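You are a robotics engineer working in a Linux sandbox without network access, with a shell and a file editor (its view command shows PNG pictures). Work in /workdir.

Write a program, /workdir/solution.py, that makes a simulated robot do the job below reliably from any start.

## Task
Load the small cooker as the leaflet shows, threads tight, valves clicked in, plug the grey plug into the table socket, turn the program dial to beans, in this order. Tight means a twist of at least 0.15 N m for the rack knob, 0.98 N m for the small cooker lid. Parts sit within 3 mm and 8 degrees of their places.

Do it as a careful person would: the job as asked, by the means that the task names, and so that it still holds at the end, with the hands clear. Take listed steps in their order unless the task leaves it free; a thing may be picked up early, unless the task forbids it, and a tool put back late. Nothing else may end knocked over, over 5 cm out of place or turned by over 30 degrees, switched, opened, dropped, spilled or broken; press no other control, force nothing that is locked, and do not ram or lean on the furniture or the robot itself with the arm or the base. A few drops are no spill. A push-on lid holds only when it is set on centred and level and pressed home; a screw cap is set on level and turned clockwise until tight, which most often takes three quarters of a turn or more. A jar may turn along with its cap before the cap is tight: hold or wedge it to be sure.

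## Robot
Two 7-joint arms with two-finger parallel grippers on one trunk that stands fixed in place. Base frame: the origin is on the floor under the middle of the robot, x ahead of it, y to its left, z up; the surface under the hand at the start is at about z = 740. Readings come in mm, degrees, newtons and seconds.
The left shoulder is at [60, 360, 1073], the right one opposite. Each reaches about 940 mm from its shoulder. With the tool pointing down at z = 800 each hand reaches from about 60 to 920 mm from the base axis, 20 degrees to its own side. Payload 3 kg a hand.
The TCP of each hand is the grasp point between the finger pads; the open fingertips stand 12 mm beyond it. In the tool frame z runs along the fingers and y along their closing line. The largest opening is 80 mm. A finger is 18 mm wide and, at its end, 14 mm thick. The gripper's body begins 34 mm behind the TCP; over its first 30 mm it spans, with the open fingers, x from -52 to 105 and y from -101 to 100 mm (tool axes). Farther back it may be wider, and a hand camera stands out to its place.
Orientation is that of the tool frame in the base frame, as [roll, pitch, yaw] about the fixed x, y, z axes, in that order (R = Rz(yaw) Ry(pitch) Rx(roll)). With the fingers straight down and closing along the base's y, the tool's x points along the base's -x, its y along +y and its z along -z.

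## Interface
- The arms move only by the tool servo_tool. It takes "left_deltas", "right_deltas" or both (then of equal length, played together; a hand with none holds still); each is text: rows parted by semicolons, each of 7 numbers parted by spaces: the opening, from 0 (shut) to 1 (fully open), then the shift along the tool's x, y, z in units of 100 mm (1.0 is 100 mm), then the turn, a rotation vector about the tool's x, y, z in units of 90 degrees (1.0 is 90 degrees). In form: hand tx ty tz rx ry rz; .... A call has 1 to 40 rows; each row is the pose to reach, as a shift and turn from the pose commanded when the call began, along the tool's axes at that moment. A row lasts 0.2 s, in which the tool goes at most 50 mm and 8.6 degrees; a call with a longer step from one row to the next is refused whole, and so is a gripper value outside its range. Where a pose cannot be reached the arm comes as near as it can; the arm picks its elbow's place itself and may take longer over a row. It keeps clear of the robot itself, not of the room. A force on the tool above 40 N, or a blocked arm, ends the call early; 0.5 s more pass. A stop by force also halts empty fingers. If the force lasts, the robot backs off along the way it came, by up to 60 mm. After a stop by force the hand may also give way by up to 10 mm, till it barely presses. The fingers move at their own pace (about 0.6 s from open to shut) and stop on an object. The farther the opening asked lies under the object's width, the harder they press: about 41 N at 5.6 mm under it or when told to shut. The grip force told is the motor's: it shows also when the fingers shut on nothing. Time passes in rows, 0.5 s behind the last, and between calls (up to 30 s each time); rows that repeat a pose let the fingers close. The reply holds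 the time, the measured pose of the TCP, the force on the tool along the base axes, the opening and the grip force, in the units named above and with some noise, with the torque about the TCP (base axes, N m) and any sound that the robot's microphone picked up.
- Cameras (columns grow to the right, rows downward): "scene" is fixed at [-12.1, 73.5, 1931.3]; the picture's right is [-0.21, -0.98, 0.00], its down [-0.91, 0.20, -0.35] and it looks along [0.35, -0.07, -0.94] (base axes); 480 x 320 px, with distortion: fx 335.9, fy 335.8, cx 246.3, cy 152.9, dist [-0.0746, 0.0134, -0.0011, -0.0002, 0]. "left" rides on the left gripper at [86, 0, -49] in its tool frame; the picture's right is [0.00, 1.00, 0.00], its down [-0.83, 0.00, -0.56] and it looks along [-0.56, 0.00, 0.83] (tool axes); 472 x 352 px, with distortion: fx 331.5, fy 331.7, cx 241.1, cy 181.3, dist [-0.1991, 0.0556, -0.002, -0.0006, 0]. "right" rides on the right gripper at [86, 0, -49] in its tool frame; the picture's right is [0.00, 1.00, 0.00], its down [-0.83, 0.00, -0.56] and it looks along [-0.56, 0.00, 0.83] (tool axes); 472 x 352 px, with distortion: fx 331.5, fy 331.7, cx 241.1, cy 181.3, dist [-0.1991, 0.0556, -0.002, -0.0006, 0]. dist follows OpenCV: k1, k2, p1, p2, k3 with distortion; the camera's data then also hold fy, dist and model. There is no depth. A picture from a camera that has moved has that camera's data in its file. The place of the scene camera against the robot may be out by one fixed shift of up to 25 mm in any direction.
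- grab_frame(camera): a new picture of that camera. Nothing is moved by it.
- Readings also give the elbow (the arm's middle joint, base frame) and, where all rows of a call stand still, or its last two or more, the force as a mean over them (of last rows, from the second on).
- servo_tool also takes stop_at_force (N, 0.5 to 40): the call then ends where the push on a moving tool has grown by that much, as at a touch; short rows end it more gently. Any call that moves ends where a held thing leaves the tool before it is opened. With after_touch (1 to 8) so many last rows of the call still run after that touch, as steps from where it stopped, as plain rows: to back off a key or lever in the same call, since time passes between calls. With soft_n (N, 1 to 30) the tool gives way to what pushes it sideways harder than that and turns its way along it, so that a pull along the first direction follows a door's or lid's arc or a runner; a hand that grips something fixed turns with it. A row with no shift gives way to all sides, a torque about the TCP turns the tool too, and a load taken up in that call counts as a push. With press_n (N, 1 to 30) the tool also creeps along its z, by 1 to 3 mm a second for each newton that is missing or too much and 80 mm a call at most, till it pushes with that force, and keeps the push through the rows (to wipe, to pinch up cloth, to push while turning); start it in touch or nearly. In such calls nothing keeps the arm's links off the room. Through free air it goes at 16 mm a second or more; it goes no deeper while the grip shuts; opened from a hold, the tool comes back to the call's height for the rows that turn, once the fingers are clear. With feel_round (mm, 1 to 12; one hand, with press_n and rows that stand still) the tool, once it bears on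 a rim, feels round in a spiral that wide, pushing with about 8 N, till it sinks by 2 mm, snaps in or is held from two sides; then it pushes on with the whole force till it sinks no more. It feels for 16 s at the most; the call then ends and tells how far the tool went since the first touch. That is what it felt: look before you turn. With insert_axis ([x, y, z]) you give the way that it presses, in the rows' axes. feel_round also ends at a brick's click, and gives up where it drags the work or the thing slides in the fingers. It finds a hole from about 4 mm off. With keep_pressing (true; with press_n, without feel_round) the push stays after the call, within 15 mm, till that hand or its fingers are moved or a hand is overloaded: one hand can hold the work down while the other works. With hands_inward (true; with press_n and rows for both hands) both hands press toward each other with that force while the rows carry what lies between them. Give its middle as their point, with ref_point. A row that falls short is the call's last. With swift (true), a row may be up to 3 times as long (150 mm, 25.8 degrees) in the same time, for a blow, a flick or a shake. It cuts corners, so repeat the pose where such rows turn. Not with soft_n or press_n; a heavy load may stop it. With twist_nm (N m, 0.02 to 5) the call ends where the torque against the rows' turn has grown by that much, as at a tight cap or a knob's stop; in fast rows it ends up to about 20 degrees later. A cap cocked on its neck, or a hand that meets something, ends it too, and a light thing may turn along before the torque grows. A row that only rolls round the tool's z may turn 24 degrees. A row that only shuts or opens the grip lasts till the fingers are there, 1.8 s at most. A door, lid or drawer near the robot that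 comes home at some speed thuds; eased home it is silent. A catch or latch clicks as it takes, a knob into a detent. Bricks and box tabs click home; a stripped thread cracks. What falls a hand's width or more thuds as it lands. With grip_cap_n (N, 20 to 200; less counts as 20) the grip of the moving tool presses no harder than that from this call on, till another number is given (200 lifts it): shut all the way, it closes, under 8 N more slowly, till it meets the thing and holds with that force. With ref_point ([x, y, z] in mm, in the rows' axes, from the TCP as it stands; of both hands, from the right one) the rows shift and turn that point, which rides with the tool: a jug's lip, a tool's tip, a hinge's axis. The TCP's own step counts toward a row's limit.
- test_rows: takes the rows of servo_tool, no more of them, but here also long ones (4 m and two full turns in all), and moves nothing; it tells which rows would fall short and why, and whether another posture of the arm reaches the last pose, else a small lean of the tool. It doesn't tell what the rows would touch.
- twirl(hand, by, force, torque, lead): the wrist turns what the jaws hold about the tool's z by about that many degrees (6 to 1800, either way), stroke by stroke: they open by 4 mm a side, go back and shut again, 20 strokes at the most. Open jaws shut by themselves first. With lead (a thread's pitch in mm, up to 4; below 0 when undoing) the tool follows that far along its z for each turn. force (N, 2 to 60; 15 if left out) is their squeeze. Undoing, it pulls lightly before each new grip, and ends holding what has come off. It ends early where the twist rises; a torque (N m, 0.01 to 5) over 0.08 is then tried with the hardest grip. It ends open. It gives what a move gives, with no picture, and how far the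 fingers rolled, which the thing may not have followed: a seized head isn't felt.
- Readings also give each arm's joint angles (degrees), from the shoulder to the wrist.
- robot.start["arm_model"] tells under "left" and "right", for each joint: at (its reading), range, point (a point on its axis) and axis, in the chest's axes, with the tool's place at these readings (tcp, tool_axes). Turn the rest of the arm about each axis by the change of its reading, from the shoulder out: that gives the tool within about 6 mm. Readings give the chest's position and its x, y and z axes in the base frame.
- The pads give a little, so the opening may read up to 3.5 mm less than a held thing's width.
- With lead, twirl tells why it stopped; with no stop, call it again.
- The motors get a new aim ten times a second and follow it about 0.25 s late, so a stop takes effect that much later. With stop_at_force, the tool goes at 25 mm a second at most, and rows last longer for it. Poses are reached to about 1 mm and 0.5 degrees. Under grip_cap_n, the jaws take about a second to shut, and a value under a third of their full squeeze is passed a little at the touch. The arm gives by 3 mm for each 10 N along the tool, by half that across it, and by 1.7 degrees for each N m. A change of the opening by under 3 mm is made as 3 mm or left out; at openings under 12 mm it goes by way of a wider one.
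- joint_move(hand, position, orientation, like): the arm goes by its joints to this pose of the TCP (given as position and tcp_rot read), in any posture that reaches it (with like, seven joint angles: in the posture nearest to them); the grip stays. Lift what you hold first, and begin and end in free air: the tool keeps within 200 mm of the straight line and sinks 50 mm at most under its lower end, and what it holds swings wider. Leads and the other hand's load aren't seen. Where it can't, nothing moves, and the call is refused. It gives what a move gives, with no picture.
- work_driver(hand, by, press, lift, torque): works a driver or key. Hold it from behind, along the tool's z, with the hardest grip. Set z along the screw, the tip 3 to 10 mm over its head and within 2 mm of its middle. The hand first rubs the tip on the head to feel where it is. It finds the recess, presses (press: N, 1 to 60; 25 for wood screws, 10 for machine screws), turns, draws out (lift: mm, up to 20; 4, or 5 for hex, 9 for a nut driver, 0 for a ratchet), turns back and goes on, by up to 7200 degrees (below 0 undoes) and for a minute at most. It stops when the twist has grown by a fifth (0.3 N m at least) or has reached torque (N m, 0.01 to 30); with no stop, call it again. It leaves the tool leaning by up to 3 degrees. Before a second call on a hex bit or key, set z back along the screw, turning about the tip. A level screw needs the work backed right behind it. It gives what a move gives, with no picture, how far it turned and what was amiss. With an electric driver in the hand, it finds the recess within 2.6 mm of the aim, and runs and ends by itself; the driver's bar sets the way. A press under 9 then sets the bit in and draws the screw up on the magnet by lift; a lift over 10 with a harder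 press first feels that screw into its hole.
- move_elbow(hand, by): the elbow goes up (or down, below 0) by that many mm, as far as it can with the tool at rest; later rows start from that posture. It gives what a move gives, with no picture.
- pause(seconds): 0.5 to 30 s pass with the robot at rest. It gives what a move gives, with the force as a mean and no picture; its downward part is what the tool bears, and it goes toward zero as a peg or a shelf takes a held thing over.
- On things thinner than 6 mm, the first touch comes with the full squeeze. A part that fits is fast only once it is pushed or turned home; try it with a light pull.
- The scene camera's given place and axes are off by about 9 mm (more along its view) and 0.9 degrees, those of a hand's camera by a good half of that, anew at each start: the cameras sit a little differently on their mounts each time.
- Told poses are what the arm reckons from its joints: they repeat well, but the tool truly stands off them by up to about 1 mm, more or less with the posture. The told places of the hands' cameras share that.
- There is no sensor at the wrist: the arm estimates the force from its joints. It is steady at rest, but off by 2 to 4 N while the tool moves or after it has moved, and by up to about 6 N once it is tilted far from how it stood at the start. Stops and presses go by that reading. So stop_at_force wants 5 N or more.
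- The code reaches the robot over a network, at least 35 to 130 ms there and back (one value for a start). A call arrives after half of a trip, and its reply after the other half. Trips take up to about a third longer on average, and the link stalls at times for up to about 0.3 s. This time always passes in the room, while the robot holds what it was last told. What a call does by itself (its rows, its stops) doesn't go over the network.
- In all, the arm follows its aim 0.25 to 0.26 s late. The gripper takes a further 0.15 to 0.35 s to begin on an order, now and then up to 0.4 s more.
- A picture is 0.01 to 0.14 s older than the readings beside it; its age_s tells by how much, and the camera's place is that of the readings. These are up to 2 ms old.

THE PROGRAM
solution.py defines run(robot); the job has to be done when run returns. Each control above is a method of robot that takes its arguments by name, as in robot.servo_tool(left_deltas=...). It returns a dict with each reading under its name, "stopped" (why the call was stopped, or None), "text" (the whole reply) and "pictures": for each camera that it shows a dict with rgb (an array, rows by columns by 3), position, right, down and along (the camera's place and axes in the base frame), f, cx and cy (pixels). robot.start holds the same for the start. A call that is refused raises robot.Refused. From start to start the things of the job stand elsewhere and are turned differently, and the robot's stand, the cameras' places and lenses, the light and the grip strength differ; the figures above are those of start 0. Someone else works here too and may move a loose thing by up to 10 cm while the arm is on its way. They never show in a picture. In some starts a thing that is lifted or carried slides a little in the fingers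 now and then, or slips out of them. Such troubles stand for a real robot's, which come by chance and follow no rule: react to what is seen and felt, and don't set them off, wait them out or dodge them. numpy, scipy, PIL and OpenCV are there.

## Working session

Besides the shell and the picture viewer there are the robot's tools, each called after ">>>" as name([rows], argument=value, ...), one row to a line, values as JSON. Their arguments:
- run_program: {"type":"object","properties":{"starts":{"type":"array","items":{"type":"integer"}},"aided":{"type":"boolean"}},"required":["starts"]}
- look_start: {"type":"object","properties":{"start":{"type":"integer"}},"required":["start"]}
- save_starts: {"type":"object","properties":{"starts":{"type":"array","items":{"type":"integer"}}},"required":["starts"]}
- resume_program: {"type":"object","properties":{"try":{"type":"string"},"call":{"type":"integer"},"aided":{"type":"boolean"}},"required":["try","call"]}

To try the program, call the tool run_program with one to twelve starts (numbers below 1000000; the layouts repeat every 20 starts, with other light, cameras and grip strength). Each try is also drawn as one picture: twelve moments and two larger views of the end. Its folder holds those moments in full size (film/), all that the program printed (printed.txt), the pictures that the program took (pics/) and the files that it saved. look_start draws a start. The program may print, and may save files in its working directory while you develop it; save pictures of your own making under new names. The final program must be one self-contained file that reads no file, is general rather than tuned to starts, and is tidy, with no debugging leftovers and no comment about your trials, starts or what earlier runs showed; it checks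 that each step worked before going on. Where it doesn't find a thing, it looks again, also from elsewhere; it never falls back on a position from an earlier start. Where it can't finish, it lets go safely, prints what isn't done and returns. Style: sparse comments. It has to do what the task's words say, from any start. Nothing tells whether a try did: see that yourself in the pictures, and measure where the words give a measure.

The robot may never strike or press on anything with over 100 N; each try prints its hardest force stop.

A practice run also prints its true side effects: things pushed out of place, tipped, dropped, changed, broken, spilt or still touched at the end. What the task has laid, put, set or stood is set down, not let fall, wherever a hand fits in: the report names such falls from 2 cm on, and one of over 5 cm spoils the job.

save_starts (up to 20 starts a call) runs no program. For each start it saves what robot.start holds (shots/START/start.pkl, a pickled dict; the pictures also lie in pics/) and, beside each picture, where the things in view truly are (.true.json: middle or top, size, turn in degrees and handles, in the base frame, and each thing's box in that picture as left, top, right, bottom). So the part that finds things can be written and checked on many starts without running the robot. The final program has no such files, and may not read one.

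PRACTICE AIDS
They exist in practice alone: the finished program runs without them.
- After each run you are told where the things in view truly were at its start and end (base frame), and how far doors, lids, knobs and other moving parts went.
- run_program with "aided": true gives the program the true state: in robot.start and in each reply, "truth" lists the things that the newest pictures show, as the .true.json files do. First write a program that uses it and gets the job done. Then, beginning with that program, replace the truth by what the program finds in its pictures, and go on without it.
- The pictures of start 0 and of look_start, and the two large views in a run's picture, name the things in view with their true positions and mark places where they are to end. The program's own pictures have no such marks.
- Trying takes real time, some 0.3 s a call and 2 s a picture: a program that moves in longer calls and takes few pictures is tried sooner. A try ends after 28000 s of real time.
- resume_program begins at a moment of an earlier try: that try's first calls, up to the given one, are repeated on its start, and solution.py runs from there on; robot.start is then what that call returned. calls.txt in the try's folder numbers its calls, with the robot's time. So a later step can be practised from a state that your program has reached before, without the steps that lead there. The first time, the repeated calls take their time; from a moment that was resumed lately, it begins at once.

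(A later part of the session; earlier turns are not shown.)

```bash
cd /workdir && cat src/d_plan.py src/e_job.py
```

```text
class Grip:
    """A way to hold a part: the tool's pose in the part's frame, the opening before it and the width held."""

    def __init__(self, tool, opening, width, cost=0.0):
        self.tool, self.opening, self.width, self.cost = tool, opening, width, cost


def upright(height, opening, width, pitches=(0,), yaws=(0,)):
    return [Grip(shift(z=height + max(0, abs(pitch) - 35) * .3) @ pointing(yaw, pitch), opening, width, abs(pitch) / 10)
            for yaw in yaws for pitch in pitches]


def lying(length, opening, width):
    """Grips on a part that lies with its x up, leaning so that they also serve once it stands."""
    return [Grip(shift(9.3, 0, length) @ pointing(yaw, pitch), opening, width, cost)
            for yaw, pitch, cost in [(180, 55, 0), (180, 65, 2), (0, -62, 0), (0, -70, 2)]]


LEANS = (0, 15, -15, 28, -30, -45, -55)
GRIPS = {
    'pot': [Grip(shift(0, 92, 127) @ pointing(yaw), 40, 3) for yaw in (0, 180)],
    'rack': upright(105, 50, 10.6, yaws=range(0, 120, 20)),
    'bean pan': upright(45.5, 55, 24.6),
    'rice pan': upright(45.5, 55, 24.6),
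    'knob': upright(17, 50, 28, LEANS),
    'lid': [Grip(LID_HANDLE @ shift(z=3) @ pointing(yaw), 55, 17.6) for yaw in (0, 180)],
    'steam valve': upright(18, 48, 25, LEANS),
    'float valve': lying(22, 32, 13),
    'drip cup': upright(40, 58, 38, (0, 20, -20, 30, -30, 40, -40), (90, -90)),
    'spoon': lying(105, 36, 16),
    'plug': [Grip(shift(-16, 0, 18) @ pointing(yaw, pitch), 48, 26, cost)
             for yaw, pitch, cost in [(180, -35, 0), (0, 25, 3)]],
}
ROUND = [turn(z=a) for a in range(0, 360, 15)]
SYMMETRY = {'lid': [turn()], 'plug': [turn()], 'drip cup': [turn(), turn(z=180)], 'spoon': [turn(), turn(z=180)],
            'rack': [turn(), turn(z=120), turn(z=240)]}


def spins(name, T):
    """The poses in which the part looks as it does in T; one that lies keeps its x up."""
    return [T @ S for S in SYMMETRY.get(name, ROUND)] if lean_of(T) < 45 else [T]


def backed(T, distance):
    return T @ shift(z=-distance)


def raised(T, height):
    return shift(z=height) @ T


def crowding(room):
    return (np.maximum(0, 14 - room) / 5) ** 2 + 1000 * (room < 1)


class Plan:
    """The arm and grip for moving a part, with the tool's poses where it takes and leaves it."""

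    def __init__(self, cost, arm, grip, take, leave):
        self.cost, self.arm, self.grip, self.take, self.leave = cost, arm, grip, take, leave

    def path(self):
        height = max(self.take[2, 3], self.leave[2, 3]) + 70
        return [backed(self.take, 70), self.take, raised(self.take, height - self.take[2, 3]),
                raised(self.leave, height - self.leave[2, 3]), self.leave]


def tool_costs(world, arm, name, poses, gap, way):
    """What it costs to bring the tool to each of the poses from way(pose)."""
    points = hand_points(gap)
    room = np.minimum(world.room_at(poses, points, [name], floor=15),
                      world.room_at([way(T, 30) for T in poses], points, [name]))
    across = np.array([T[1, 3] for T in poses]) * (-1 if arm.side == 'left' else 1)
    cost = crowding(room) + np.maximum(0, across) / 40
    free = np.flatnonzero(cost < 1000)
    if len(free):
        paths = np.array([[way(poses[i], 70), poses[i]] for i in free])
        cost[free] += arm.chain.best_postures(paths, world)[1]
    return cost


def make_plan(world, arms, name, goals, grips):
    """The cheapest way to bring a part from where it is to one of the goals, or None."""
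    starts = spins(name, world[name])
    plans = []
    for arm, grip in itertools.product(arms, grips):
        takes, leaves = ([T @ grip.tool for T in poses] for poses in (starts, goals))
        cost = tool_costs(world, arm, name, takes, grip.opening, backed)[:, None]
        if cost.min() < 1000:
            cost = cost + tool_costs(world, arm, name, leaves, grip.width + 10, raised) + grip.cost
            cost += np.array([[norm(rotvec_of(inverse(A) @ B)) for B in leaves] for A in takes]) / 90
            for i, j in zip(*np.unravel_index(np.argsort(cost, None)[:4], cost.shape)):
                plans.append(Plan(cost[i, j], arm, grip, takes[i], leaves[j]))
    plans = sorted((plan for plan in plans if plan.cost < 1000), key=lambda plan: plan.cost)[:16]
    for arm in arms:
        own = [plan for plan in plans if plan.arm is arm]
        if own:
            strain = arm.chain.best_postures(padded([stations(plan.path()) for plan in own]), world)[1]
            for plan, extra in zip(own, strain):
                plan.cost += min(extra, 40)
    return min(plans, key=lambda plan: plan.cost, default=None)


def loose_grips(name):
    """Grips that only have to move a part across the table."""
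    if name in ('float valve', 'spoon'):
        middle, opening, width = {'float valve': (17, 32, 13), 'spoon': (92, 36, 16)}[name]
        flat = shift(-7, 0, middle) @ turn(y=90)
        grips = [Grip(flat @ shift(z=14.5 + abs(pitch) / 18) @ turn(z=yaw) @ shift(-4 * np.sign(pitch)) @ pointing(0, pitch),
                      opening, width, abs(pitch) / 15) for yaw in (0, 180) for pitch in (0, 25, -20, -35)]
        if name == 'float valve':
            grips += [Grip(flat @ shift(5, 0, 14.5 + abs(pitch) / 18) @ turn(z=yaw) @ shift(-4 * np.sign(pitch))
                           @ pointing(0, pitch), 42, 22.5, 6) for yaw in (90, -90) for pitch in (0, 25, -20, -35)]
        return grips
    if name == 'drip cup':
        pitches = (0, 25, -25, -45)
        return upright(34, 58, 38, pitches, (90, -90)) + upright(34, 42, 23, pitches, (0, 180))
    return GRIPS[name]


def free_spots(world, name):
    """Poses for the part on open stretches of the table before the cooker, the roomiest first."""
    cooker = place_of(world['cooker'])
    places = [vec(x, cooker[1] + y, TABLE) for x in np.arange(340, cooker[0] + 21, 40) for y in range(-330, 331, 30)]
    column = np.array([[0, 0, z] for z in (10, 60, 120, 180)], float)
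    room = world.room(np.array(places)[:, None] + column, [name], floor=1000, far=150)
    order = np.argsort(-room + [abs(place[0] - 440) / 8 + abs(abs(place[1]) - 200) / 8 for place in places])
    lie = {'float valve': shift(z=7) @ turn(y=-90) @ shift(z=-12), 'spoon': shift(z=7) @ turn(y=-90) @ shift(z=-85)}
    yaws = {'float valve': (0, 90, -90, 180), 'spoon': (0, -45, 45), 'drip cup': (0, 90)}.get(name, (0,))
    least = 110 if name == 'spoon' else 70
    return [shift(*places[i]) @ turn(z=yaw) @ lie.get(name, np.eye(4)) for i in order if room[i] > least for yaw in yaws]


def way_out(world, arm):
    """Rows that lift the load, first sliding it aside if something hangs over it."""
    start, points = arm.pose, arm.points()
    ways = [[start, backed(start, 60)], [start, raised(start, 60)]]
    for distance, heading in itertools.product((10, 20, 35), range(0, 360, 30)):
        aside = shift(*carry(turn(z=heading), vec(distance, 0, 2))) @ start
        ways.append([aside, raised(aside, 60)])
    begun = min(2, world.room_at([start], points, floor=1000)[0] - 2.5)

    def worth(way):
        slide, rise = (world.room_at(between(A, B, 8, 8), points, floor=1000).min() for A, B in zip([start] + way, way))
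        return min(rise, 9) - norm(place_of(way[0]) - place_of(start)) / 8 - 100 * (slide < begun)

    first, second = ways[0] if worth(ways[0]) >= 9 else max(ways, key=worth)
    return between(start, first, 8, 8) + [first] + between(first, second, 15, 8) + [second]


UP, DOWN = vec(0, 0, 1), vec(0, 0, -1)
HOVER = 70
# Heights over the cooker's foot at which the stacked parts sit.
SEATED = {'pot': 60, 'rack': 63, 'bean pan': 79, 'rice pan': 121, 'knob': 163, 'lid': 186}
SMALL = ('knob', 'steam valve', 'float valve', 'drip cup')


def about(frame, rotation, T):
    return frame @ rotation @ inverse(frame) @ T


def nearest(poses, T):
    return min(poses, key=lambda other: norm(rotvec_of(inverse(T) @ other)))


def aligned(name, T, like):
    """T turned about the part's own axis, as far as the part's symmetry allows, to be nearest to like."""
    if name in SYMMETRY or lean_of(T) > 45:
        return nearest(spins(name, T), like)
    return T @ turn(z=bearing((inverse(T) @ like)[:3, 0]))


class Job:
    def __init__(self, robot):
        self.link, self.world = Link(robot), World()
        self.left, self.right = self.arms = [Arm(self.link, side, self.world) for side in ('left', 'right')]
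        self.sight = Sight(self.link, self.world)
        self.done = []

    def park(self, arm):
        side = 1 if arm is self.left else -1
        if arm.pose[1, 3] * side < 540 or arm.pose[2, 3] < 1100:
            arm.travel(shift(400, 600 * side, 1150) @ pointing(35 * side))

    def use(self, arm):
        self.park(self.right if arm is self.left else self.left)
        return arm

    def seat(self, name):
        return self.world['cooker'] @ shift(z=SEATED[name])

    # Taking hold of things

    def fetch(self, name, goals, grips=None):
        """Picks the part up with a grip that serves for one of the goals; returns the plan."""
        grips = grips or GRIPS[name]
        for _ in range(6):
            plan = make_plan(self.world, self.arms, name, goals, grips)
            if (plan is None or plan.cost > 30) and self.make_room(name, goals, grips, plan):
                continue
            if plan is None:
                raise Failed('there is no way to take the %s' % name)
            if self.take(name, plan):
                return plan
        raise Failed('the %s could not be picked up' % name)

    def take(self, name, plan):
        arm, grip = self.use(plan.arm), plan.grip
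        arm.opening = grip.opening
        arm.travel(backed(plan.take, HOVER), plan.path()[1:])
        expected = plan.take @ inverse(grip.tool)
        if not self.sight.refresh(arm, name):
            self.search(name)
            return False
        found = aligned(name, self.world[name], expected)
        if norm(place_of(found) - place_of(expected)) > 15 or norm(rotvec_of(inverse(expected) @ found)) > 12:
            return False
        take = found @ grip.tool
        if self.world.room_at([take], hand_points(grip.opening), [name], floor=15)[0] < 0:
            return False
        arm.go(backed(take, 32))
        arm.line(take, 5, stop_at_force=9)
        if arm.off(take) < 5:
            arm.jaws(0, grip_cap_n=25 if name == 'drip cup' else 200)
        if abs(arm.gap - grip.width) > 3:
            arm.jaws(grip.opening)
            arm.line(backed(take, HOVER), 20)
            return False
        arm.load, arm.width = name, arm.gap
        arm.in_hand = inverse(grip.tool) @ np.eye(4)
        del self.world[name]
        arm.play(way_out(self.world, arm))
        self.check_hold(arm)
        return True

    def check_hold(self, arm):
        if abs(arm.gap - arm.width) > 2:
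            raise Failed('the %s has slipped' % arm.load)
        self.sight.check_load(arm)

    def let_go(self, arm, wider=14, way=None):
        name, resting = arm.load, arm.load_pose
        arm.jaws(arm.gap + wider)
        arm.load, self.world[name] = None, resting
        arm.line(backed(arm.pose, HOVER) if way is None else shift(*way * HOVER) @ arm.pose, 25)

    def make_room(self, name, goals, grips, direct):
        """Moves the part to a free spot from which it is easier to take, or else a neighbour out of its way."""
        if name not in SMALL + ('spoon',):
            return False
        spots = free_spots(self.world, name)
        for spot in spots[:8]:
            later = make_plan(World(self.world, **{name: spot}), self.arms, name, goals, grips)
            if later and later.cost < 22:
                plan = make_plan(self.world, self.arms, name, spins(name, spot), loose_grips(name))
                if plan and plan.cost < (direct.cost - 8 if direct else 1000):
                    return self.move_aside(name, plan)
                if plan is None:
                    break
        neighbours = [other for other in SMALL if other != name and other in self.world and other not in self.done]
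        neighbours.sort(key=lambda other: norm(place_of(self.world[other]) - place_of(self.world[name])))
        for other in neighbours if direct is None else ():
            if norm(place_of(self.world[other]) - place_of(self.world[name])) < 150:
                far = [T for T in free_spots(self.world, other) if norm(place_of(T) - place_of(self.world[name])) > 200]
                plan = make_plan(self.world, self.arms, other, far[:16], loose_grips(other))
                if plan:
                    return self.move_aside(other, plan)
        return False

    def move_aside(self, name, plan):
        if self.take(name, plan):
            arm = plan.arm
            arm.travel(raised(plan.leave, 50), [plan.leave])
            self.check_hold(arm)
            arm.go(raised(plan.leave, 10))
            arm.touch(DOWN * 10.5, 6, 2)
            self.let_go(arm)
            self.sight.refresh(arm, name)
        return True

    def search(self, name):
        self.sight.refresh(self.left, name)

    # Putting them in

    def bring(self, name, goal, entry, grips=None, way=DOWN):
        """Fetches the part and holds it entry mm short of goal(); returns the arm and the tool's pose at the goal."""
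        plan = self.fetch(name, spins(name, goal()), grips)
        arm = plan.arm
        arm.travel(shift(*-way * (entry + 25)) @ plan.leave, [plan.leave])
        self.check_hold(arm)
        home = aligned(name, goal(), plan.leave @ arm.in_hand) @ inverse(arm.in_hand)
        arm.go(shift(*-way * entry) @ home)
        return arm, home

    def lower(self, arm, home, slack, width, force=8):
        """Lowers the load to home, feeling round where it lands on an edge."""
        for _ in range(3):
            arm.touch(DOWN * (arm.short_of(home, DOWN) + 8), force, 5)
            if arm.short_of(home, DOWN) < slack:
                return
            arm.feel(DOWN, 10, width)
            if arm.short_of(home, DOWN) < slack:
                return
        raise Failed('the %s does not go in' % arm.load)

    def confirm(self, arm, name, goal, tolerance=3):
        self.world[name] = goal
        self.sight.refresh(arm, name)
        say('CONFIRM', name, place_of(self.world[name]) - place_of(goal))

    def load_pot(self):
        arm, home = self.bring('pot', lambda: raised(self.seat('pot'), 12), 123)
        self.lower(arm, home, 6, 6, 10)
        self.let_go(arm, 26, UP)
        self.confirm(arm, 'pot', self.seat('pot'))

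    def load_rack(self):
        arm, home = self.bring('rack', lambda: self.seat('rack') @ turn(z=30), 150)
        self.lower(arm, home, 6, 3)
        self.let_go(arm, 30)
        self.confirm(arm, 'rack', self.seat('rack'))

    def on_post(self, name):
        return put_at(self.seat(name), vec(*self.world['rack'][:2, 3], self.seat(name)[2, 3]))

    def load_pan(self, name):
        arm, home = self.bring(name, lambda: raised(self.on_post('rice pan'), 2), 84)
        self.lower(arm, home, 6, 5)
        self.let_go(arm, 25)
        self.confirm(arm, name, self.on_post(name))

    def screw_knob(self):
        arm, home = self.bring('knob', lambda: self.on_post('knob'), 18, GRIPS['knob'][:1])
        arm.touch(DOWN * 20, 6, 2)
        say('knob short', arm.short_of(home, DOWN))
        for _ in range(3):
            reply = self.link.call('twirl', hand=arm.side, by=1200, force=20, torque=.25, lead=1)
            arm.opening = arm.gap
            self.sight.refresh(arm, 'rack')
            if reply['stopped']:
                break
        self.let_go(arm)
        self.confirm(arm, 'knob', self.on_post('knob'))

    def lock_lid(self):
        arm, home = self.bring('lid', lambda: self.seat('lid') @ turn(z=-54), 22)
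        self.lower(arm, home, 5, 5, 14)
        axis = shift(*place_of(self.world['cooker']))
        rest = arm.reading('moment')[2]
        for stroke in (30, 10, 5, 5, 4, 4, 4):
            rows = [about(axis, turn(z=-a), arm.pose) for a in np.linspace(0, stroke, stroke // 3 + 2)[1:]]
            arm.play(rows + rows[-1:] * 3, press_n=16)
            if arm.reading('moment')[2] - rest > 1.35:
                break
        self.let_go(arm, 30)
        self.confirm(arm, 'lid', self.seat('lid') @ turn(z=-90))

    def fit_steam_valve(self):
        goal = lambda: self.world['lid'] @ STEAM_PIN @ shift(z=-11.5)
        arm, home = self.bring('steam valve', goal, 17)
        arm.touch(DOWN * 18, 6, 2)
        say('steam click', arm.feel(DOWN, 22, 3))
        self.let_go(arm, 14, UP)
        self.confirm(arm, 'steam valve', goal())

    def fit_float_valve(self):
        goal = lambda: self.world['lid'] @ FLOAT_SEAT @ shift(z=-10)
        arm, home = self.bring('float valve', goal, 15)
        arm.touch(DOWN * 14, 5, 2)
        if arm.short_of(home, DOWN) > 6:
            say('float click', arm.feel(DOWN, 10, 3))
        self.let_go(arm, 12, UP)
        self.confirm(arm, 'float valve', goal())
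        options = [goal() @ S @ shift(0, 7, 24 + 12) @ pointing() for S in ROUND]
        top = options[np.argmin(tool_costs(self.world, arm, 'float valve', options, 0, raised))]
        arm.opening = 0
        arm.travel(raised(top, 30), [top])
        arm.go(raised(top, 12))
        arm.touch(DOWN * 16, 6, 2)
        say('float click', arm.press(DOWN, 22))
        arm.line(raised(arm.pose, HOVER), 25)
        self.confirm(arm, 'float valve', goal())

    def stow_cup(self):
        goal = lambda: self.world['cooker'] @ CUP_HOLDER @ shift(z=-20)
        arm, home = self.bring('drip cup', goal, 28)
        self.lower(arm, home, 10, 3, 6)
        self.let_go(arm)
        self.confirm(arm, 'drip cup', goal())

    def stow_spoon(self):
        goal = lambda: self.world['cooker'] @ SPOON_HOLDER @ shift(z=-45)
        arm, home = self.bring('spoon', goal, 53)
        self.lower(arm, home, 15, 4, 6)
        self.let_go(arm)
        self.confirm(arm, 'spoon', goal())

    def plug_in(self):
        goal = lambda: self.world['socket'] @ shift(-3, 0, 34.8)
        way = self.world['socket'][:3, 0]
        arm, home = self.bring('plug', goal, 26, way=way)
        arm.touch(way * 28, 7, 2)
        say('plug click', arm.feel(way, 30, 3))
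        self.let_go(arm, 18)
        self.confirm(arm, 'plug', goal())

    def set_dial(self):
        arm = self.use(self.right)
        pivot = self.world['cooker'] @ DIAL

        def tool(roll, back=0):
            return pivot @ turn(x=roll) @ shift(-20 - back) @ pointing(180, -75)

        arm.opening = 55
        arm.travel(tool(0, 50), [tool(-40), tool(40)])
        for first, last, opening in [(-30, 42, 55), (-48, 42, 36), (-48, 6, 55)]:
            arm.opening = opening
            arm.go(tool(first, 26))
            arm.line(tool(first), 5, stop_at_force=8)
            arm.jaws(0, grip_cap_n=20)
            arm.line(tool(last), 5, 5)
            arm.jaws(opening)
            arm.line(tool(last, 26), 10)
        arm.go(tool(0, 60))
        self.sight.refresh(arm, 'dial')

    def steps(self):
        return [('pot', self.load_pot), ('rack', self.load_rack),
                ('bean pan', lambda: self.load_pan('bean pan')), ('rice pan', lambda: self.load_pan('rice pan')),
                ('knob', self.screw_knob), ('lid', self.lock_lid), ('steam valve', self.fit_steam_valve),
                ('float valve', self.fit_float_valve), ('drip cup', self.stow_cup), ('spoon', self.stow_spoon),
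                ('plug', self.plug_in), ('dial', self.set_dial)]
```

```bash
cd /workdir && for f in dev/hooks.py dev/x2.py dev/vlib.py dev/offline.py dev/v1.py dev/v2.py dev/t9.py dev/build.sh dev/lg.sh dev/mont.py dev/crop.py; do echo "#### $f"; cat $f; done; cat tmp/dims.json
```

```text
#### dev/hooks.py


# ---------------- dev hooks
import pickle, time
np.set_printoptions(precision=1, suppress=True, linewidth=200)
NAMES = {'small cooker': 'cooker', 'small inner pot': 'pot', 'pan rack': 'rack', 'rack knob': 'knob', 'small cooker lid': 'lid', 'rice spoon': 'spoon', 'grey plug': 'plug', 'table socket': 'socket', 'pin block': 'block', 'program dial': 'dial'}
TRUTH = {}; LOG = []; NCALL = [0]; VERB = [False]; DEV = {}
def note_truth(reply):
    for t in reply.get('truth') or []: TRUTH[NAMES.get(t['name'], t['name'])] = t
def true_pose(name):
    t = TRUTH[name]; c = vec(*t['centre']); yaw = t.get('yaw', 0); foot = shift(c[0], c[1], t.get('foot_top_z', [0])[0])
    lying = turn(y=-90)
    if name == 'cooker': return shift(2, 2) @ foot
    if name == 'dial': return shift(c[0] + 7, c[1], 827) @ turn(x=t.get('now', 0) - 120)
    if name in ('leaflet', 'block'): return shift(c[0], c[1], TABLE)
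    if name == 'socket': return shift(c[0] - 11.5, c[1], TABLE)
    if name == 'plug': return foot @ turn(z=yaw + 90) @ shift(7.5)
    if name == 'spoon' and t['tilt'] > 60: return shift(*c) @ turn(z=yaw + 90) @ lying @ shift(z=-85)
    if name == 'float valve' and t['tilt'] > 60: return shift(*c) @ turn(z=yaw + 180) @ lying @ shift(z=-12)
    return foot @ turn(z=yaw)
_call = Link.call
def call(self, control, **a):
    NCALL[0] += 1; before = {s: self.readings[s + '_joint angles'] for s in ('left', 'right')}
    r = _call(self, control, **a); note_truth(r)
    side = a.get('hand') or a.get('camera') or ('left' if 'left_deltas' in a else 'right')
    if control != 'grab_frame':
        LOG.append((control, side, a, before.get(side), r.get(side + '_joint angles')))
        extra = [l for l in r['text'].split('\n') if l and not l.startswith(('left', 'right', 'chest', 'time_s'))]
        if side + '_position' in r: DEV['log'].write('#%d t%.0f %s %s %s p%s r%s F%s M%s gap %s q%s %s\n' % (NCALL[0], r['time_s'], control[:6], side[0], {k: v for k, v in a.items() if not k.endswith('deltas') and k not in ('hand', 'position', 'orientation', 'like')} or '', r[side + '_position'], r[side + '_tcp_rot'], r[side + '_contact_force'], r[side + '_moment'], r[side + '_finger_gap'], np.round(r[side + '_joint angles']).astype(int).tolist(), ' | '.join(extra)))
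        else: DEV['log'].write('#%d %s %s\n' % (NCALL[0], control, r['text']))
        DEV['log'].flush()
    return r
Link.call = call
DEV['log'] = open('log.txt', 'w')
def say(*a):
    print(*a, file=DEV['log'], flush=True)
def snap(arm, name, *things):
    o = arm.link.call('grab_frame', camera=arm.side); pic = o['pictures'][arm.side]; name = '%03d_%s' % (NCALL[0], name)
    pickle.dump(dict(pic=pic, pose=arm.pose, gap=arm.gap, truth=o.get('truth'), side=arm.side), open(name + '.pkl', 'wb')); cv2.imwrite(name + '.png', pic['rgb'][..., ::-1])
    for t in o.get('truth') or []:
        if NAMES.get(t['name'], t['name']) in things: say('    TRUTH', name, t['name'], t['centre'], t.get('yaw'), t.get('tilt'), t.get('foot_top_z'), t.get('now', ''))
#### dev/x2.py
class Sight:
    def __init__(s, link, world): s.link, s.world = link, world
    def refresh(s, arm, name):
        snap(arm, name[:5] + '_look', name, 'cooker' if name in ('lid', 'dial') else '', 'knob' if name == 'rack' else '')
        for k in list(s.world):
            if k in TRUTH and k not in ('dial',):
                T = true_pose(k)
                if k != name and norm(place_of(T) - place_of(s.world[k])) > 6: say('MOVED', k, place_of(T) - place_of(s.world[k]))
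                s.world[k] = T
        return True
    def check_load(s, arm):
        snap(arm, arm.load[:5] + '_held', arm.load)
        t = TRUTH[arm.load]; say('   expected foot', place_of(arm.load_pose), 'true foot', place_of(true_pose(arm.load)))
_take = Job.take
def take(s, name, p):
    say('PLAN', name, p.arm.side, '%.1f' % p.cost, place_of(p.take), place_of(p.leave), round(180 - lean_of(p.take))); r = _take(s, name, p)
    if not r: say('TAKE FAILED')
    return r
Job.take = take
def run(robot):
    note_truth(robot.start); j = Job(robot); w = j.world
    def sync():
        for k in TRUTH:
            if k in SHAPES: w[k] = true_pose(k)
    sync(); c = w['cooker']; w.update(dial=c, leaflet=c @ shift(288), socket=c @ shift(190.5, -420), block=c @ shift(-220, -35))
    try:
        j.use(j.left).travel(shift(400, 130, 1200) @ pointing(0, -25)); snap(j.left, 'over'); sync()
        for name, step in j.steps():
            say('STEP', name)
            try: step(); j.done.append(name)
            except Failed as e:
                say('FAILED', name, e); print('FAILED', name, e)
                for a in j.arms:
                    if a.load:
                        snap(a, 'fail', a.load); j.let_go(a)
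                if name in ('pot', 'rack', 'lid'): break
        for a in j.arms: j.park(a)
    finally:
        pickle.dump(LOG, open('calls.pkl', 'wb'))
#### dev/vlib.py
exec(open('/workdir/dev/offline.py').read())
np.set_printoptions(precision=2, suppress=True, linewidth=200)
def truth_world(truth, prior=None):
    TRUTH.clear(); note_truth({'truth':truth}); w=World()
    for k in TRUTH:
        if k in MODELS and k!='leaflet':
            w[k]=true_pose(k)
    return w
def load(f,cams):
    o=pickle.load(open(f,'rb')); side=o.get('side') or ('left' if os.path.basename(f)[0]=='L' else 'right'); pic=o['pic']
    if isinstance(o.get('pose'),np.ndarray): tool=o['pose']
    else:
        C=np.eye(4); C[:3,:3]=np.array([pic['right'],pic['down'],pic['along']]).T; C[:3,3]=pic['position']
        M=np.eye(4); M[:3,:3]=np.array([[0,1,0],[-.8266,0,-.5627],[-.5627,0,.8266]]).T; M[:3,3]=86,0,-49; tool=C@inverse(M)
    p=Picture(pic,cams[side],tool,o.get('gap',80)); p.truth=o.get('truth') or []; p.file=f; p.side=side; return p
def overlay(p,items,world,sc=2,gam=.7,crop=None):
    im=cv2.resize((255*(p.rgb[...,::-1]/255.)**gam).astype(np.uint8),None,fx=sc,fy=sc,interpolation=cv2.INTER_CUBIC); us=[]
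    for name,T in items:
        e,s,_=p.features(name,T,world); m=MODELS[name]
        for u in p.project(carry(T,m.points[e]))[0]:
            cv2.circle(im,tuple(np.round((u+.5)*sc-.5).astype(int).tolist()),1,(255,0,255),-1); us.append((u+.5)*sc)
    if crop:
        us=np.array(us) if us else np.zeros((1,2)); im=cv2.getRectSubPix(im,crop,tuple(np.round((us.min(0)+us.max(0))/2).tolist()))
    im=np.ascontiguousarray(im[::-1,::-1]); cv2.putText(im,'/'.join(getattr(p,'file','').split('/')[-2:])[:-4],(3,12),0,.4,(0,255,255),1); return im
def sheet(L,cols,out='/workdir/tmp/m.png'):
    while len(L)%cols: L.append(L[0]*0)
    cv2.imwrite(out,np.vstack([np.hstack(L[i:i+cols]) for i in range(0,len(L),cols)]))
FLAT=(3,3,0,0,0,3)

def dataset(d):
    cams={'left':Camera(),'right':Camera()}; S=[]; shared={}; last=World()
    files=sorted(glob.glob(d+'/[LR]_*.pkl')+glob.glob(d+'/*_look.pkl')+glob.glob(d+'/*_over.pkl')*('009' not in d))
    for f in files:
        p=load(f,cams); w=truth_world(p.truth)
        for k in list(w):
            t=TRUTH[k]
            if (k in('float valve','spoon') and 5<t['tilt']<85) or (k not in ('float valve','spoon','plug','dial','socket') and t.get('tilt',0)>2): del w[k]
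            elif k=='float valve' and t['tilt']>60 and t['foot_top_z']!=[740,754]: del w[k]
        last.update(w); last['leaflet']=last['cooker']@shift(288) if 'cooker' in last else np.eye(4); p.world=World(last); p.items=[]
        for k,T in w.items():
            if k=='dial' and 'cooker' not in w: continue
            key=(k,)+tuple(T.round(1).ravel())
            up=T[2,3]>760 and k!='dial'
            u=shared.setdefault(key,Unknown(k,T,(1,1,.5*up,0,0,2) if k!='dial' else (1,1,1,1,0,0)))
            if p.features(k,T,p.world)[2]>.3: p.items.append(u); S.append((p,u))
    return cams,S
_features=Picture.features
Picture.features=lambda s,name,T,world:_features(s,name,T,getattr(s,'world',world))
#### dev/offline.py
import os,sys,glob,json,pickle,time
os.chdir('/workdir/tmp')
exec(''.join(open(f).read() for f in sorted(glob.glob('/workdir/src/[a-z]_*.py')))+open('/workdir/dev/hooks.py').read())
class Fake:
    def __init__(s,n):
        s.start=pickle.load(open(f'/workdir/shots/{n}/start.pkl','rb'))
def layout(n):
    TRUTH.clear()
    for f in glob.glob(f'/workdir/shots/{n}/**/*.true.json',recursive=True):
        d=json.load(open(f)); note_truth({'truth':d if isinstance(d,list) else d.get('things',d)})
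    for f in glob.glob(f'/workdir/runs/009_start{n}/[LR]_*.pkl'): note_truth(pickle.load(open(f,'rb')))
    w=World({k:true_pose(k) for k in TRUTH if k in SHAPES}); c=w['cooker']; w['dial']=c@DIAL
    w.setdefault('leaflet',c@shift(288)); w.setdefault('socket',c@shift(190.5,-420)); w.setdefault('block',c@shift(-220,-35))
    link=Link(Fake(n)); return w,[Arm(link,s,w) for s in ('left','right')]
def describe(T):
    z=T[:3,2]; return 'p%s tilt %.0f to az %.0f, cam az %.0f z%.1f'%(place_of(T).round(),180-lean_of(T),bearing(z),bearing(T[:3,0]),T[2,0])
#### dev/v1.py
exec(open('/workdir/dev/vlib.py').read())
n=sys.argv[1]; cams={'left':Camera(),'right':Camera()}
P=[load(f,cams) for f in sorted(glob.glob(f'/workdir/runs/009_start{n}/[LR]_*.pkl'))]
w=World()
for p in P: w.update(truth_world(p.truth))
w['leaflet']=w['cooker']@shift(288)
U={k:Unknown(k,T,FLAT) for k,T in w.items() if k!='leaflet'}
S=[(p,u) for p in P for u in U.values() if p.features(u.name,u.pose,w)[2]>.4]
t=time.time(); adjust(S,w,(12,8,5,3,2),list(cams.values())); print(len(S),time.time()-t,cams['left'].error,cams['right'].error)
for k,u in U.items(): print(k,u.change[[0,1,5]])
names=sys.argv[2:]
sheet([overlay(p,[(k,u.pose) for k,u in U.items()]+[('leaflet',w['leaflet'])],w) for p in P if os.path.basename(p.file)[:-4] in names],2)
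#### dev/v2.py
exec(open('/workdir/dev/vlib.py').read())
D=[dataset(f'/workdir/runs/009_start{n}') for n in (2,3,5,12,14,16)]+[dataset(f'/workdir/runs/011_start{n}') for n in (2,3,4,5,6,7)]
def fit_dims(name,S,reach,names):
    p0=np.array(DIMS[name],float); m=build(name,p0); dP=[]
    for i in range(len(p0)):
        for e in (1e-4,-1e-4,1e-6):
            p=p0.copy(); p[i]+=e; m2=build(name,p)
            if len(m2.points)==len(m.points): dP.append((m2.points-m.points)/e); break
        else: dP.append(m.points*0)
    dP=np.array(dP); A=np.eye(len(p0))*2; b=np.zeros(len(p0)); res=[]; rows=[]
    for pic,u in S:
        if u.name not in names: continue
        T=u.pose; e=pic.features(u.name,T,None)[0]
        if len(e)<6: continue
        pts=carry(T,m.points[e]); tg,n,wt=pic.find_edges(pts,m.tangents[e]@T[:3,:3].T,reach)
        px=pic.project(pts+np.eye(4,3,-1)[:,None]*.1)[0]; pulls=((px[1:]-px[0])*n).sum(-1).T*10; miss=((tg-px[0])*n).sum(1)
        rows.append((np.einsum('knj,nj->nk',dP[:,e],pulls@T[:3,:3]),miss,wt*min(1,150/len(e))))
    J,miss,wt=(np.concatenate(c) for c in zip(*rows)); x=np.zeros(len(p0))
    for _ in range(6):
        w=wt/(1+((miss-J@x)/max(.4,reach/4))**2); x=np.linalg.solve(A*5+J.T@(J*w[:,None]),J.T@(miss*w))
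    for k in names: DIMS[k]=(p0+x).round(2).tolist(); MODELS[k]=build(k,DIMS[k])
    return np.median(abs(miss-J@x)[wt>.5])
for it,(r1,r2) in enumerate([((12,8,5,3),5),((3,),4),((3,),3),((2,),2),((1.5,),2)]):
    for cams,S in D: adjust(S,None,r1,list(cams.values()))
    S=[s for _,SS in D for s in SS]
    for name in DIMS:
        if name in ('rice pan','leaflet'): continue
        e=fit_dims(name,S,r2,[name,'rice pan'] if name=='bean pan' else [name])
        if it==4: print(name,'%.2f'%e,np.round(DIMS[name],1).tolist())
for cams,S in D:
    U={id(u):u for _,u in S}.values(); print(cams['left'].error,cams['right'].error,np.median([u.change[:2] for u in U],0))
allU={id(u):u for _,SS in D for _,u in SS}.values()
for k in DIMS:
    c=[np.r_[u.first[:3,:3].T@u.change[:3],u.change[3:]] for u in allU if u.name==k]
    if c: print(k,np.mean(c,0),np.std(c,0))
json.dump(DIMS,open('/workdir/tmp/dims.json','w'))
pickle.dump([({k:c.error for k,c in cams.items()},[(p.file,u.name,u.pose) for p,u in S]) for cams,S in D],open('/workdir/tmp/fits.pkl','wb'))
#### dev/t9.py
exec(open('/workdir/dev/offline.py').read())
for n in map(int,sys.argv[1:]):
    w,arms=layout(n); c=w['cooker']; print('start',n,place_of(c))
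    lid=c@shift(z=186)@turn(z=-90)
    goals={'pot':c@shift(z=72),'rack':c@shift(z=63)@turn(z=30),'bean pan':c@shift(z=123),'rice pan':c@shift(z=123),'knob':c@shift(z=163),'lid':lid@turn(z=36),'steam valve':lid@STEAM_PIN@shift(z=-12),'float valve':lid@FLOAT_SEAT@shift(z=-10),'drip cup':c@CUP_HOLDER@shift(z=-20),'spoon':c@SPOON_HOLDER@shift(z=-45),'plug':w['socket']@shift(-3,0,35)}
    for name,g in goals.items():
        if name not in w: continue
        t=time.time(); grips=GRIPS[name][:1] if name=='knob' else GRIPS[name]
        p=make_plan(w,arms,name,spins(name,g),grips)
        if not p or p.cost>22:
          print('  %-11s %.1fs'%(name,time.time()-t),p and '%s c%.1f  %s -> %s'%(p.arm.side,p.cost,describe(p.take),describe(p.leave)))
          if name in SMALL+('spoon',):
            sp=free_spots(w,name); p=make_plan(w,arms,name,[T for s in sp[:3] for T in spins(name,s)],loose_grips(name)); print('      aside',p and '%s c%.1f  %s -> %s'%(p.arm.side,p.cost,describe(p.take),describe(p.leave)))
        w[name]=lid if name=='lid' else g if name not in ('pot','rack','bean pan','rice pan') else c@shift(z={'pot':60,'rack':63,'bean pan':79,'rice pan':121}[name])
#### dev/build.sh
#!/bin/bash
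cd /workdir; cat src/[a-z]_*.py "$@" > solution.py; python -m py_compile solution.py && wc -l solution.py
#### dev/lg.sh
#!/bin/bash
sed -e 's/; the commanded pose.*//' -e 's/servo_ //' -e 's/the force on the tool changed by as much as was asked/FORCE/' -e "s/'insert_axis': \[[^]]*\]//" -e 's/, /,/g' -e 's/(\(left\|right\) hand)//' /workdir/runs/$1/log.txt | cut -c1-${2:-300}
#### dev/mont.py
import sys, numpy as np
from PIL import Image, ImageDraw
# usage: mont.py out cols scale rot gamma files...
out, cols, sc, rot, gam = sys.argv[1], int(sys.argv[2]), float(sys.argv[3]), int(sys.argv[4]), float(sys.argv[5])
fs = sys.argv[6:]
ims = []
for f in fs:
    im = Image.open(f).convert('RGB').rotate(rot, expand=True)
    im = im.resize((int(im.width * sc), int(im.height * sc)), Image.LANCZOS)
    if gam != 1: im = Image.fromarray((255 * (np.asarray(im) / 255.) ** gam).astype(np.uint8))
    ImageDraw.Draw(im).text((3, 3), '/'.join(f.split('/')[-2:])[-40:], fill=(255, 0, 255))
    ims.append(im)
w = max(i.width for i in ims); h = max(i.height for i in ims)
W = Image.new('RGB', (w * cols, h * ((len(ims) + cols - 1) // cols)))
for k, im in enumerate(ims): W.paste(im, (w * (k % cols), h * (k // cols)))
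W.save(out)
#### dev/crop.py
import sys, cv2, numpy as np
# crop.py out gamma file,cx,cy,half ... ; coordinates in the 180-rotated picture (1x); grid labelled in those coordinates
out=sys.argv[1]; gam=float(sys.argv[2]); L=[]
for a in sys.argv[3:]:
    f,cx,cy,h=a.split(','); cx,cy,h=int(cx),int(cy),int(h); im=cv2.imread(f)[::-1,::-1]
    S=600; sc=S/(2*h)
    M=np.array([[sc,0,-(cx-h)*sc],[0,sc,-(cy-h)*sc]]); c=cv2.warpAffine(im,M,(S,S),flags=cv2.INTER_CUBIC); c=(255*(c/255.)**gam).astype(np.uint8)
    st=10 if h<=60 else 20
    for x in range((cx-h)//st*st+st,cx+h,st):
        X=int((x-cx+h)*sc); cv2.putText(c,str(x),(X-12,12),0,.38,(0,255,255),1)
        for y in range((cy-h)//st*st+st,cy+h,st): cv2.circle(c,(X,int((y-cy+h)*sc)),1,(0,255,255),-1)
    for y in range((cy-h)//st*st+st,cy+h,st): cv2.putText(c,str(y),(0,int((y-cy+h)*sc)+4),0,.38,(0,255,255),1)
    L.append(c)
while len(L)%3: L.append(L[0]*0)
cv2.imwrite(out,np.vstack([np.hstack(L[i:i+3]) for i in range(0,len(L),3)]))
{"bean pan": [79.43, 81.91, 80.09, 13.59, 6.39], "knob": [15.3, 22.02, 2.76, 1.05], "steam valve": [13.47, 23.98, 2.52, -0.09], "pot": [93.37, 100.1, 139.55, 91.0, 138.39], "rack": [70.41, 61.55, 15.45, 5.85, 96.82, 3.11, 109.96, 4.18, 15.27], "lid": [114.43, 114.84, 23.87, 11.26, 3.53, 3.97, 9.18, 0.35, -0.36, 1.25, 0.34, 0.38, 0.38, 0.36, 0.54], "float valve": [2.9, 10.87, 6.5, 23.55], "drip cup": [19.76, 11.31, 42.88, 19.76, 11.83, 0.43, 1.83], "spoon": [1.99, 13.17, 19.77, 25.35, 54.01, 73.54, 8.83, 6.68, 168.65], "plug": [27.39, 13.44, 24.15, 3.44, 6.4, 16.77, 4.1, 15.93, 19.78, 4.38], "socket": [42.0, 5.85, 88.0, 25.65, 46.36, 6.23, 50.38, 38.45, 1.38, 3.71, 2.45], "block": [17.99, 15.51, 3.87], "cooker": [114.35, 97.08, 184.79, 138.39, 26.24, 177.34, 167.25, 119.16, 50.37, 43.0, 156.05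, 4.83, 28.96, 47.37, 23.15, 13.76, 22.74, -0.34, 0.26, -0.45, -0.23, -0.37, 0.97], "dial": [17.46, 4.68, 21.97, 1.91, 16.09, 1.83], "leaflet": [213, 332, -99, 160, 36], "rice pan": [79.43, 81.91, 80.09, 13.59, 6.39]}
```

```bash
cd /workdir && ls runs/009_start2 runs/011_start2 | head -120; python dev/mont.py tmp/m.png 4 1 180 0.8 $(ls runs/009_start2/[LR]_*.png | head -16)
```

```text
runs/009_start2:
L_bean.pkl
L_bean.png
L_ck1.pkl
L_ck1.png
L_ck2.pkl
L_ck2.png
L_ck3.pkl
L_ck3.png
L_dial.pkl
L_dial.png
L_over.pkl
L_over.png
L_pot.pkl
L_pot.png
L_rice.pkl
L_rice.png
L_small1.pkl
L_small1.png
L_small2.pkl
L_small2.png
R_ck1.pkl
R_ck1.png
R_ck2.pkl
R_ck2.png
R_ck3.pkl
R_ck3.png
R_leaf.pkl
R_leaf.png
R_lid.pkl
R_lid.png
R_lid2.pkl
R_lid2.png
R_over.pkl
R_over.png
R_plug.pkl
R_plug.png
R_sock.pkl
R_sock.png
R_spoon.pkl
R_spoon.png
T.pkl
calls.txt
film
film.png
pics
printed.txt
solution.py

runs/011_start2:
003_over.pkl
003_over.png
006_pot_look.pkl
006_pot_look.png
011_pot_held.pkl
011_pot_held.png
014_pot_held.pkl
014_pot_held.png
019_pot_look.pkl
019_pot_look.png
021_rack_look.pkl
021_rack_look.png
026_rack_held.pkl
026_rack_held.png
029_rack_held.pkl
029_rack_held.png
034_rack_look.pkl
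034_rack_look.png
036_bean _look.pkl
036_bean _look.png
041_bean _held.pkl
041_bean _held.png
043_bean _held.pkl
043_bean _held.png
048_bean _look.pkl
048_bean _look.png
050_rice _look.pkl
050_rice _look.png
055_rice _held.pkl
055_rice _held.png
057_rice _held.pkl
057_rice _held.png
062_rice _look.pkl
062_rice _look.png
066_knob_look.pkl
066_knob_look.png
071_knob_held.pkl
071_knob_held.png
073_knob_held.pkl
073_knob_held.png
077_rack_look.pkl
077_rack_look.png
079_rack_look.pkl
079_rack_look.png
081_rack_look.pkl
081_rack_look.png
084_knob_look.pkl
084_knob_look.png
087_lid_look.pkl
087_lid_look.png
092_lid_held.pkl
092_lid_held.png
094_lid_held.pkl
094_lid_held.png
104_lid_look.pkl
104_lid_look.png
106_steam_look.pkl
106_steam_look.png
111_steam_held.pkl
111_steam_held.png
113_steam_held.pkl
113_steam_held.png
119_steam_look.pkl
119_steam_look.png
122_float_look.pkl
122_float_look.png
127_float_held.pkl
127_float_held.png
130_float_held.pkl
130_float_held.png
```

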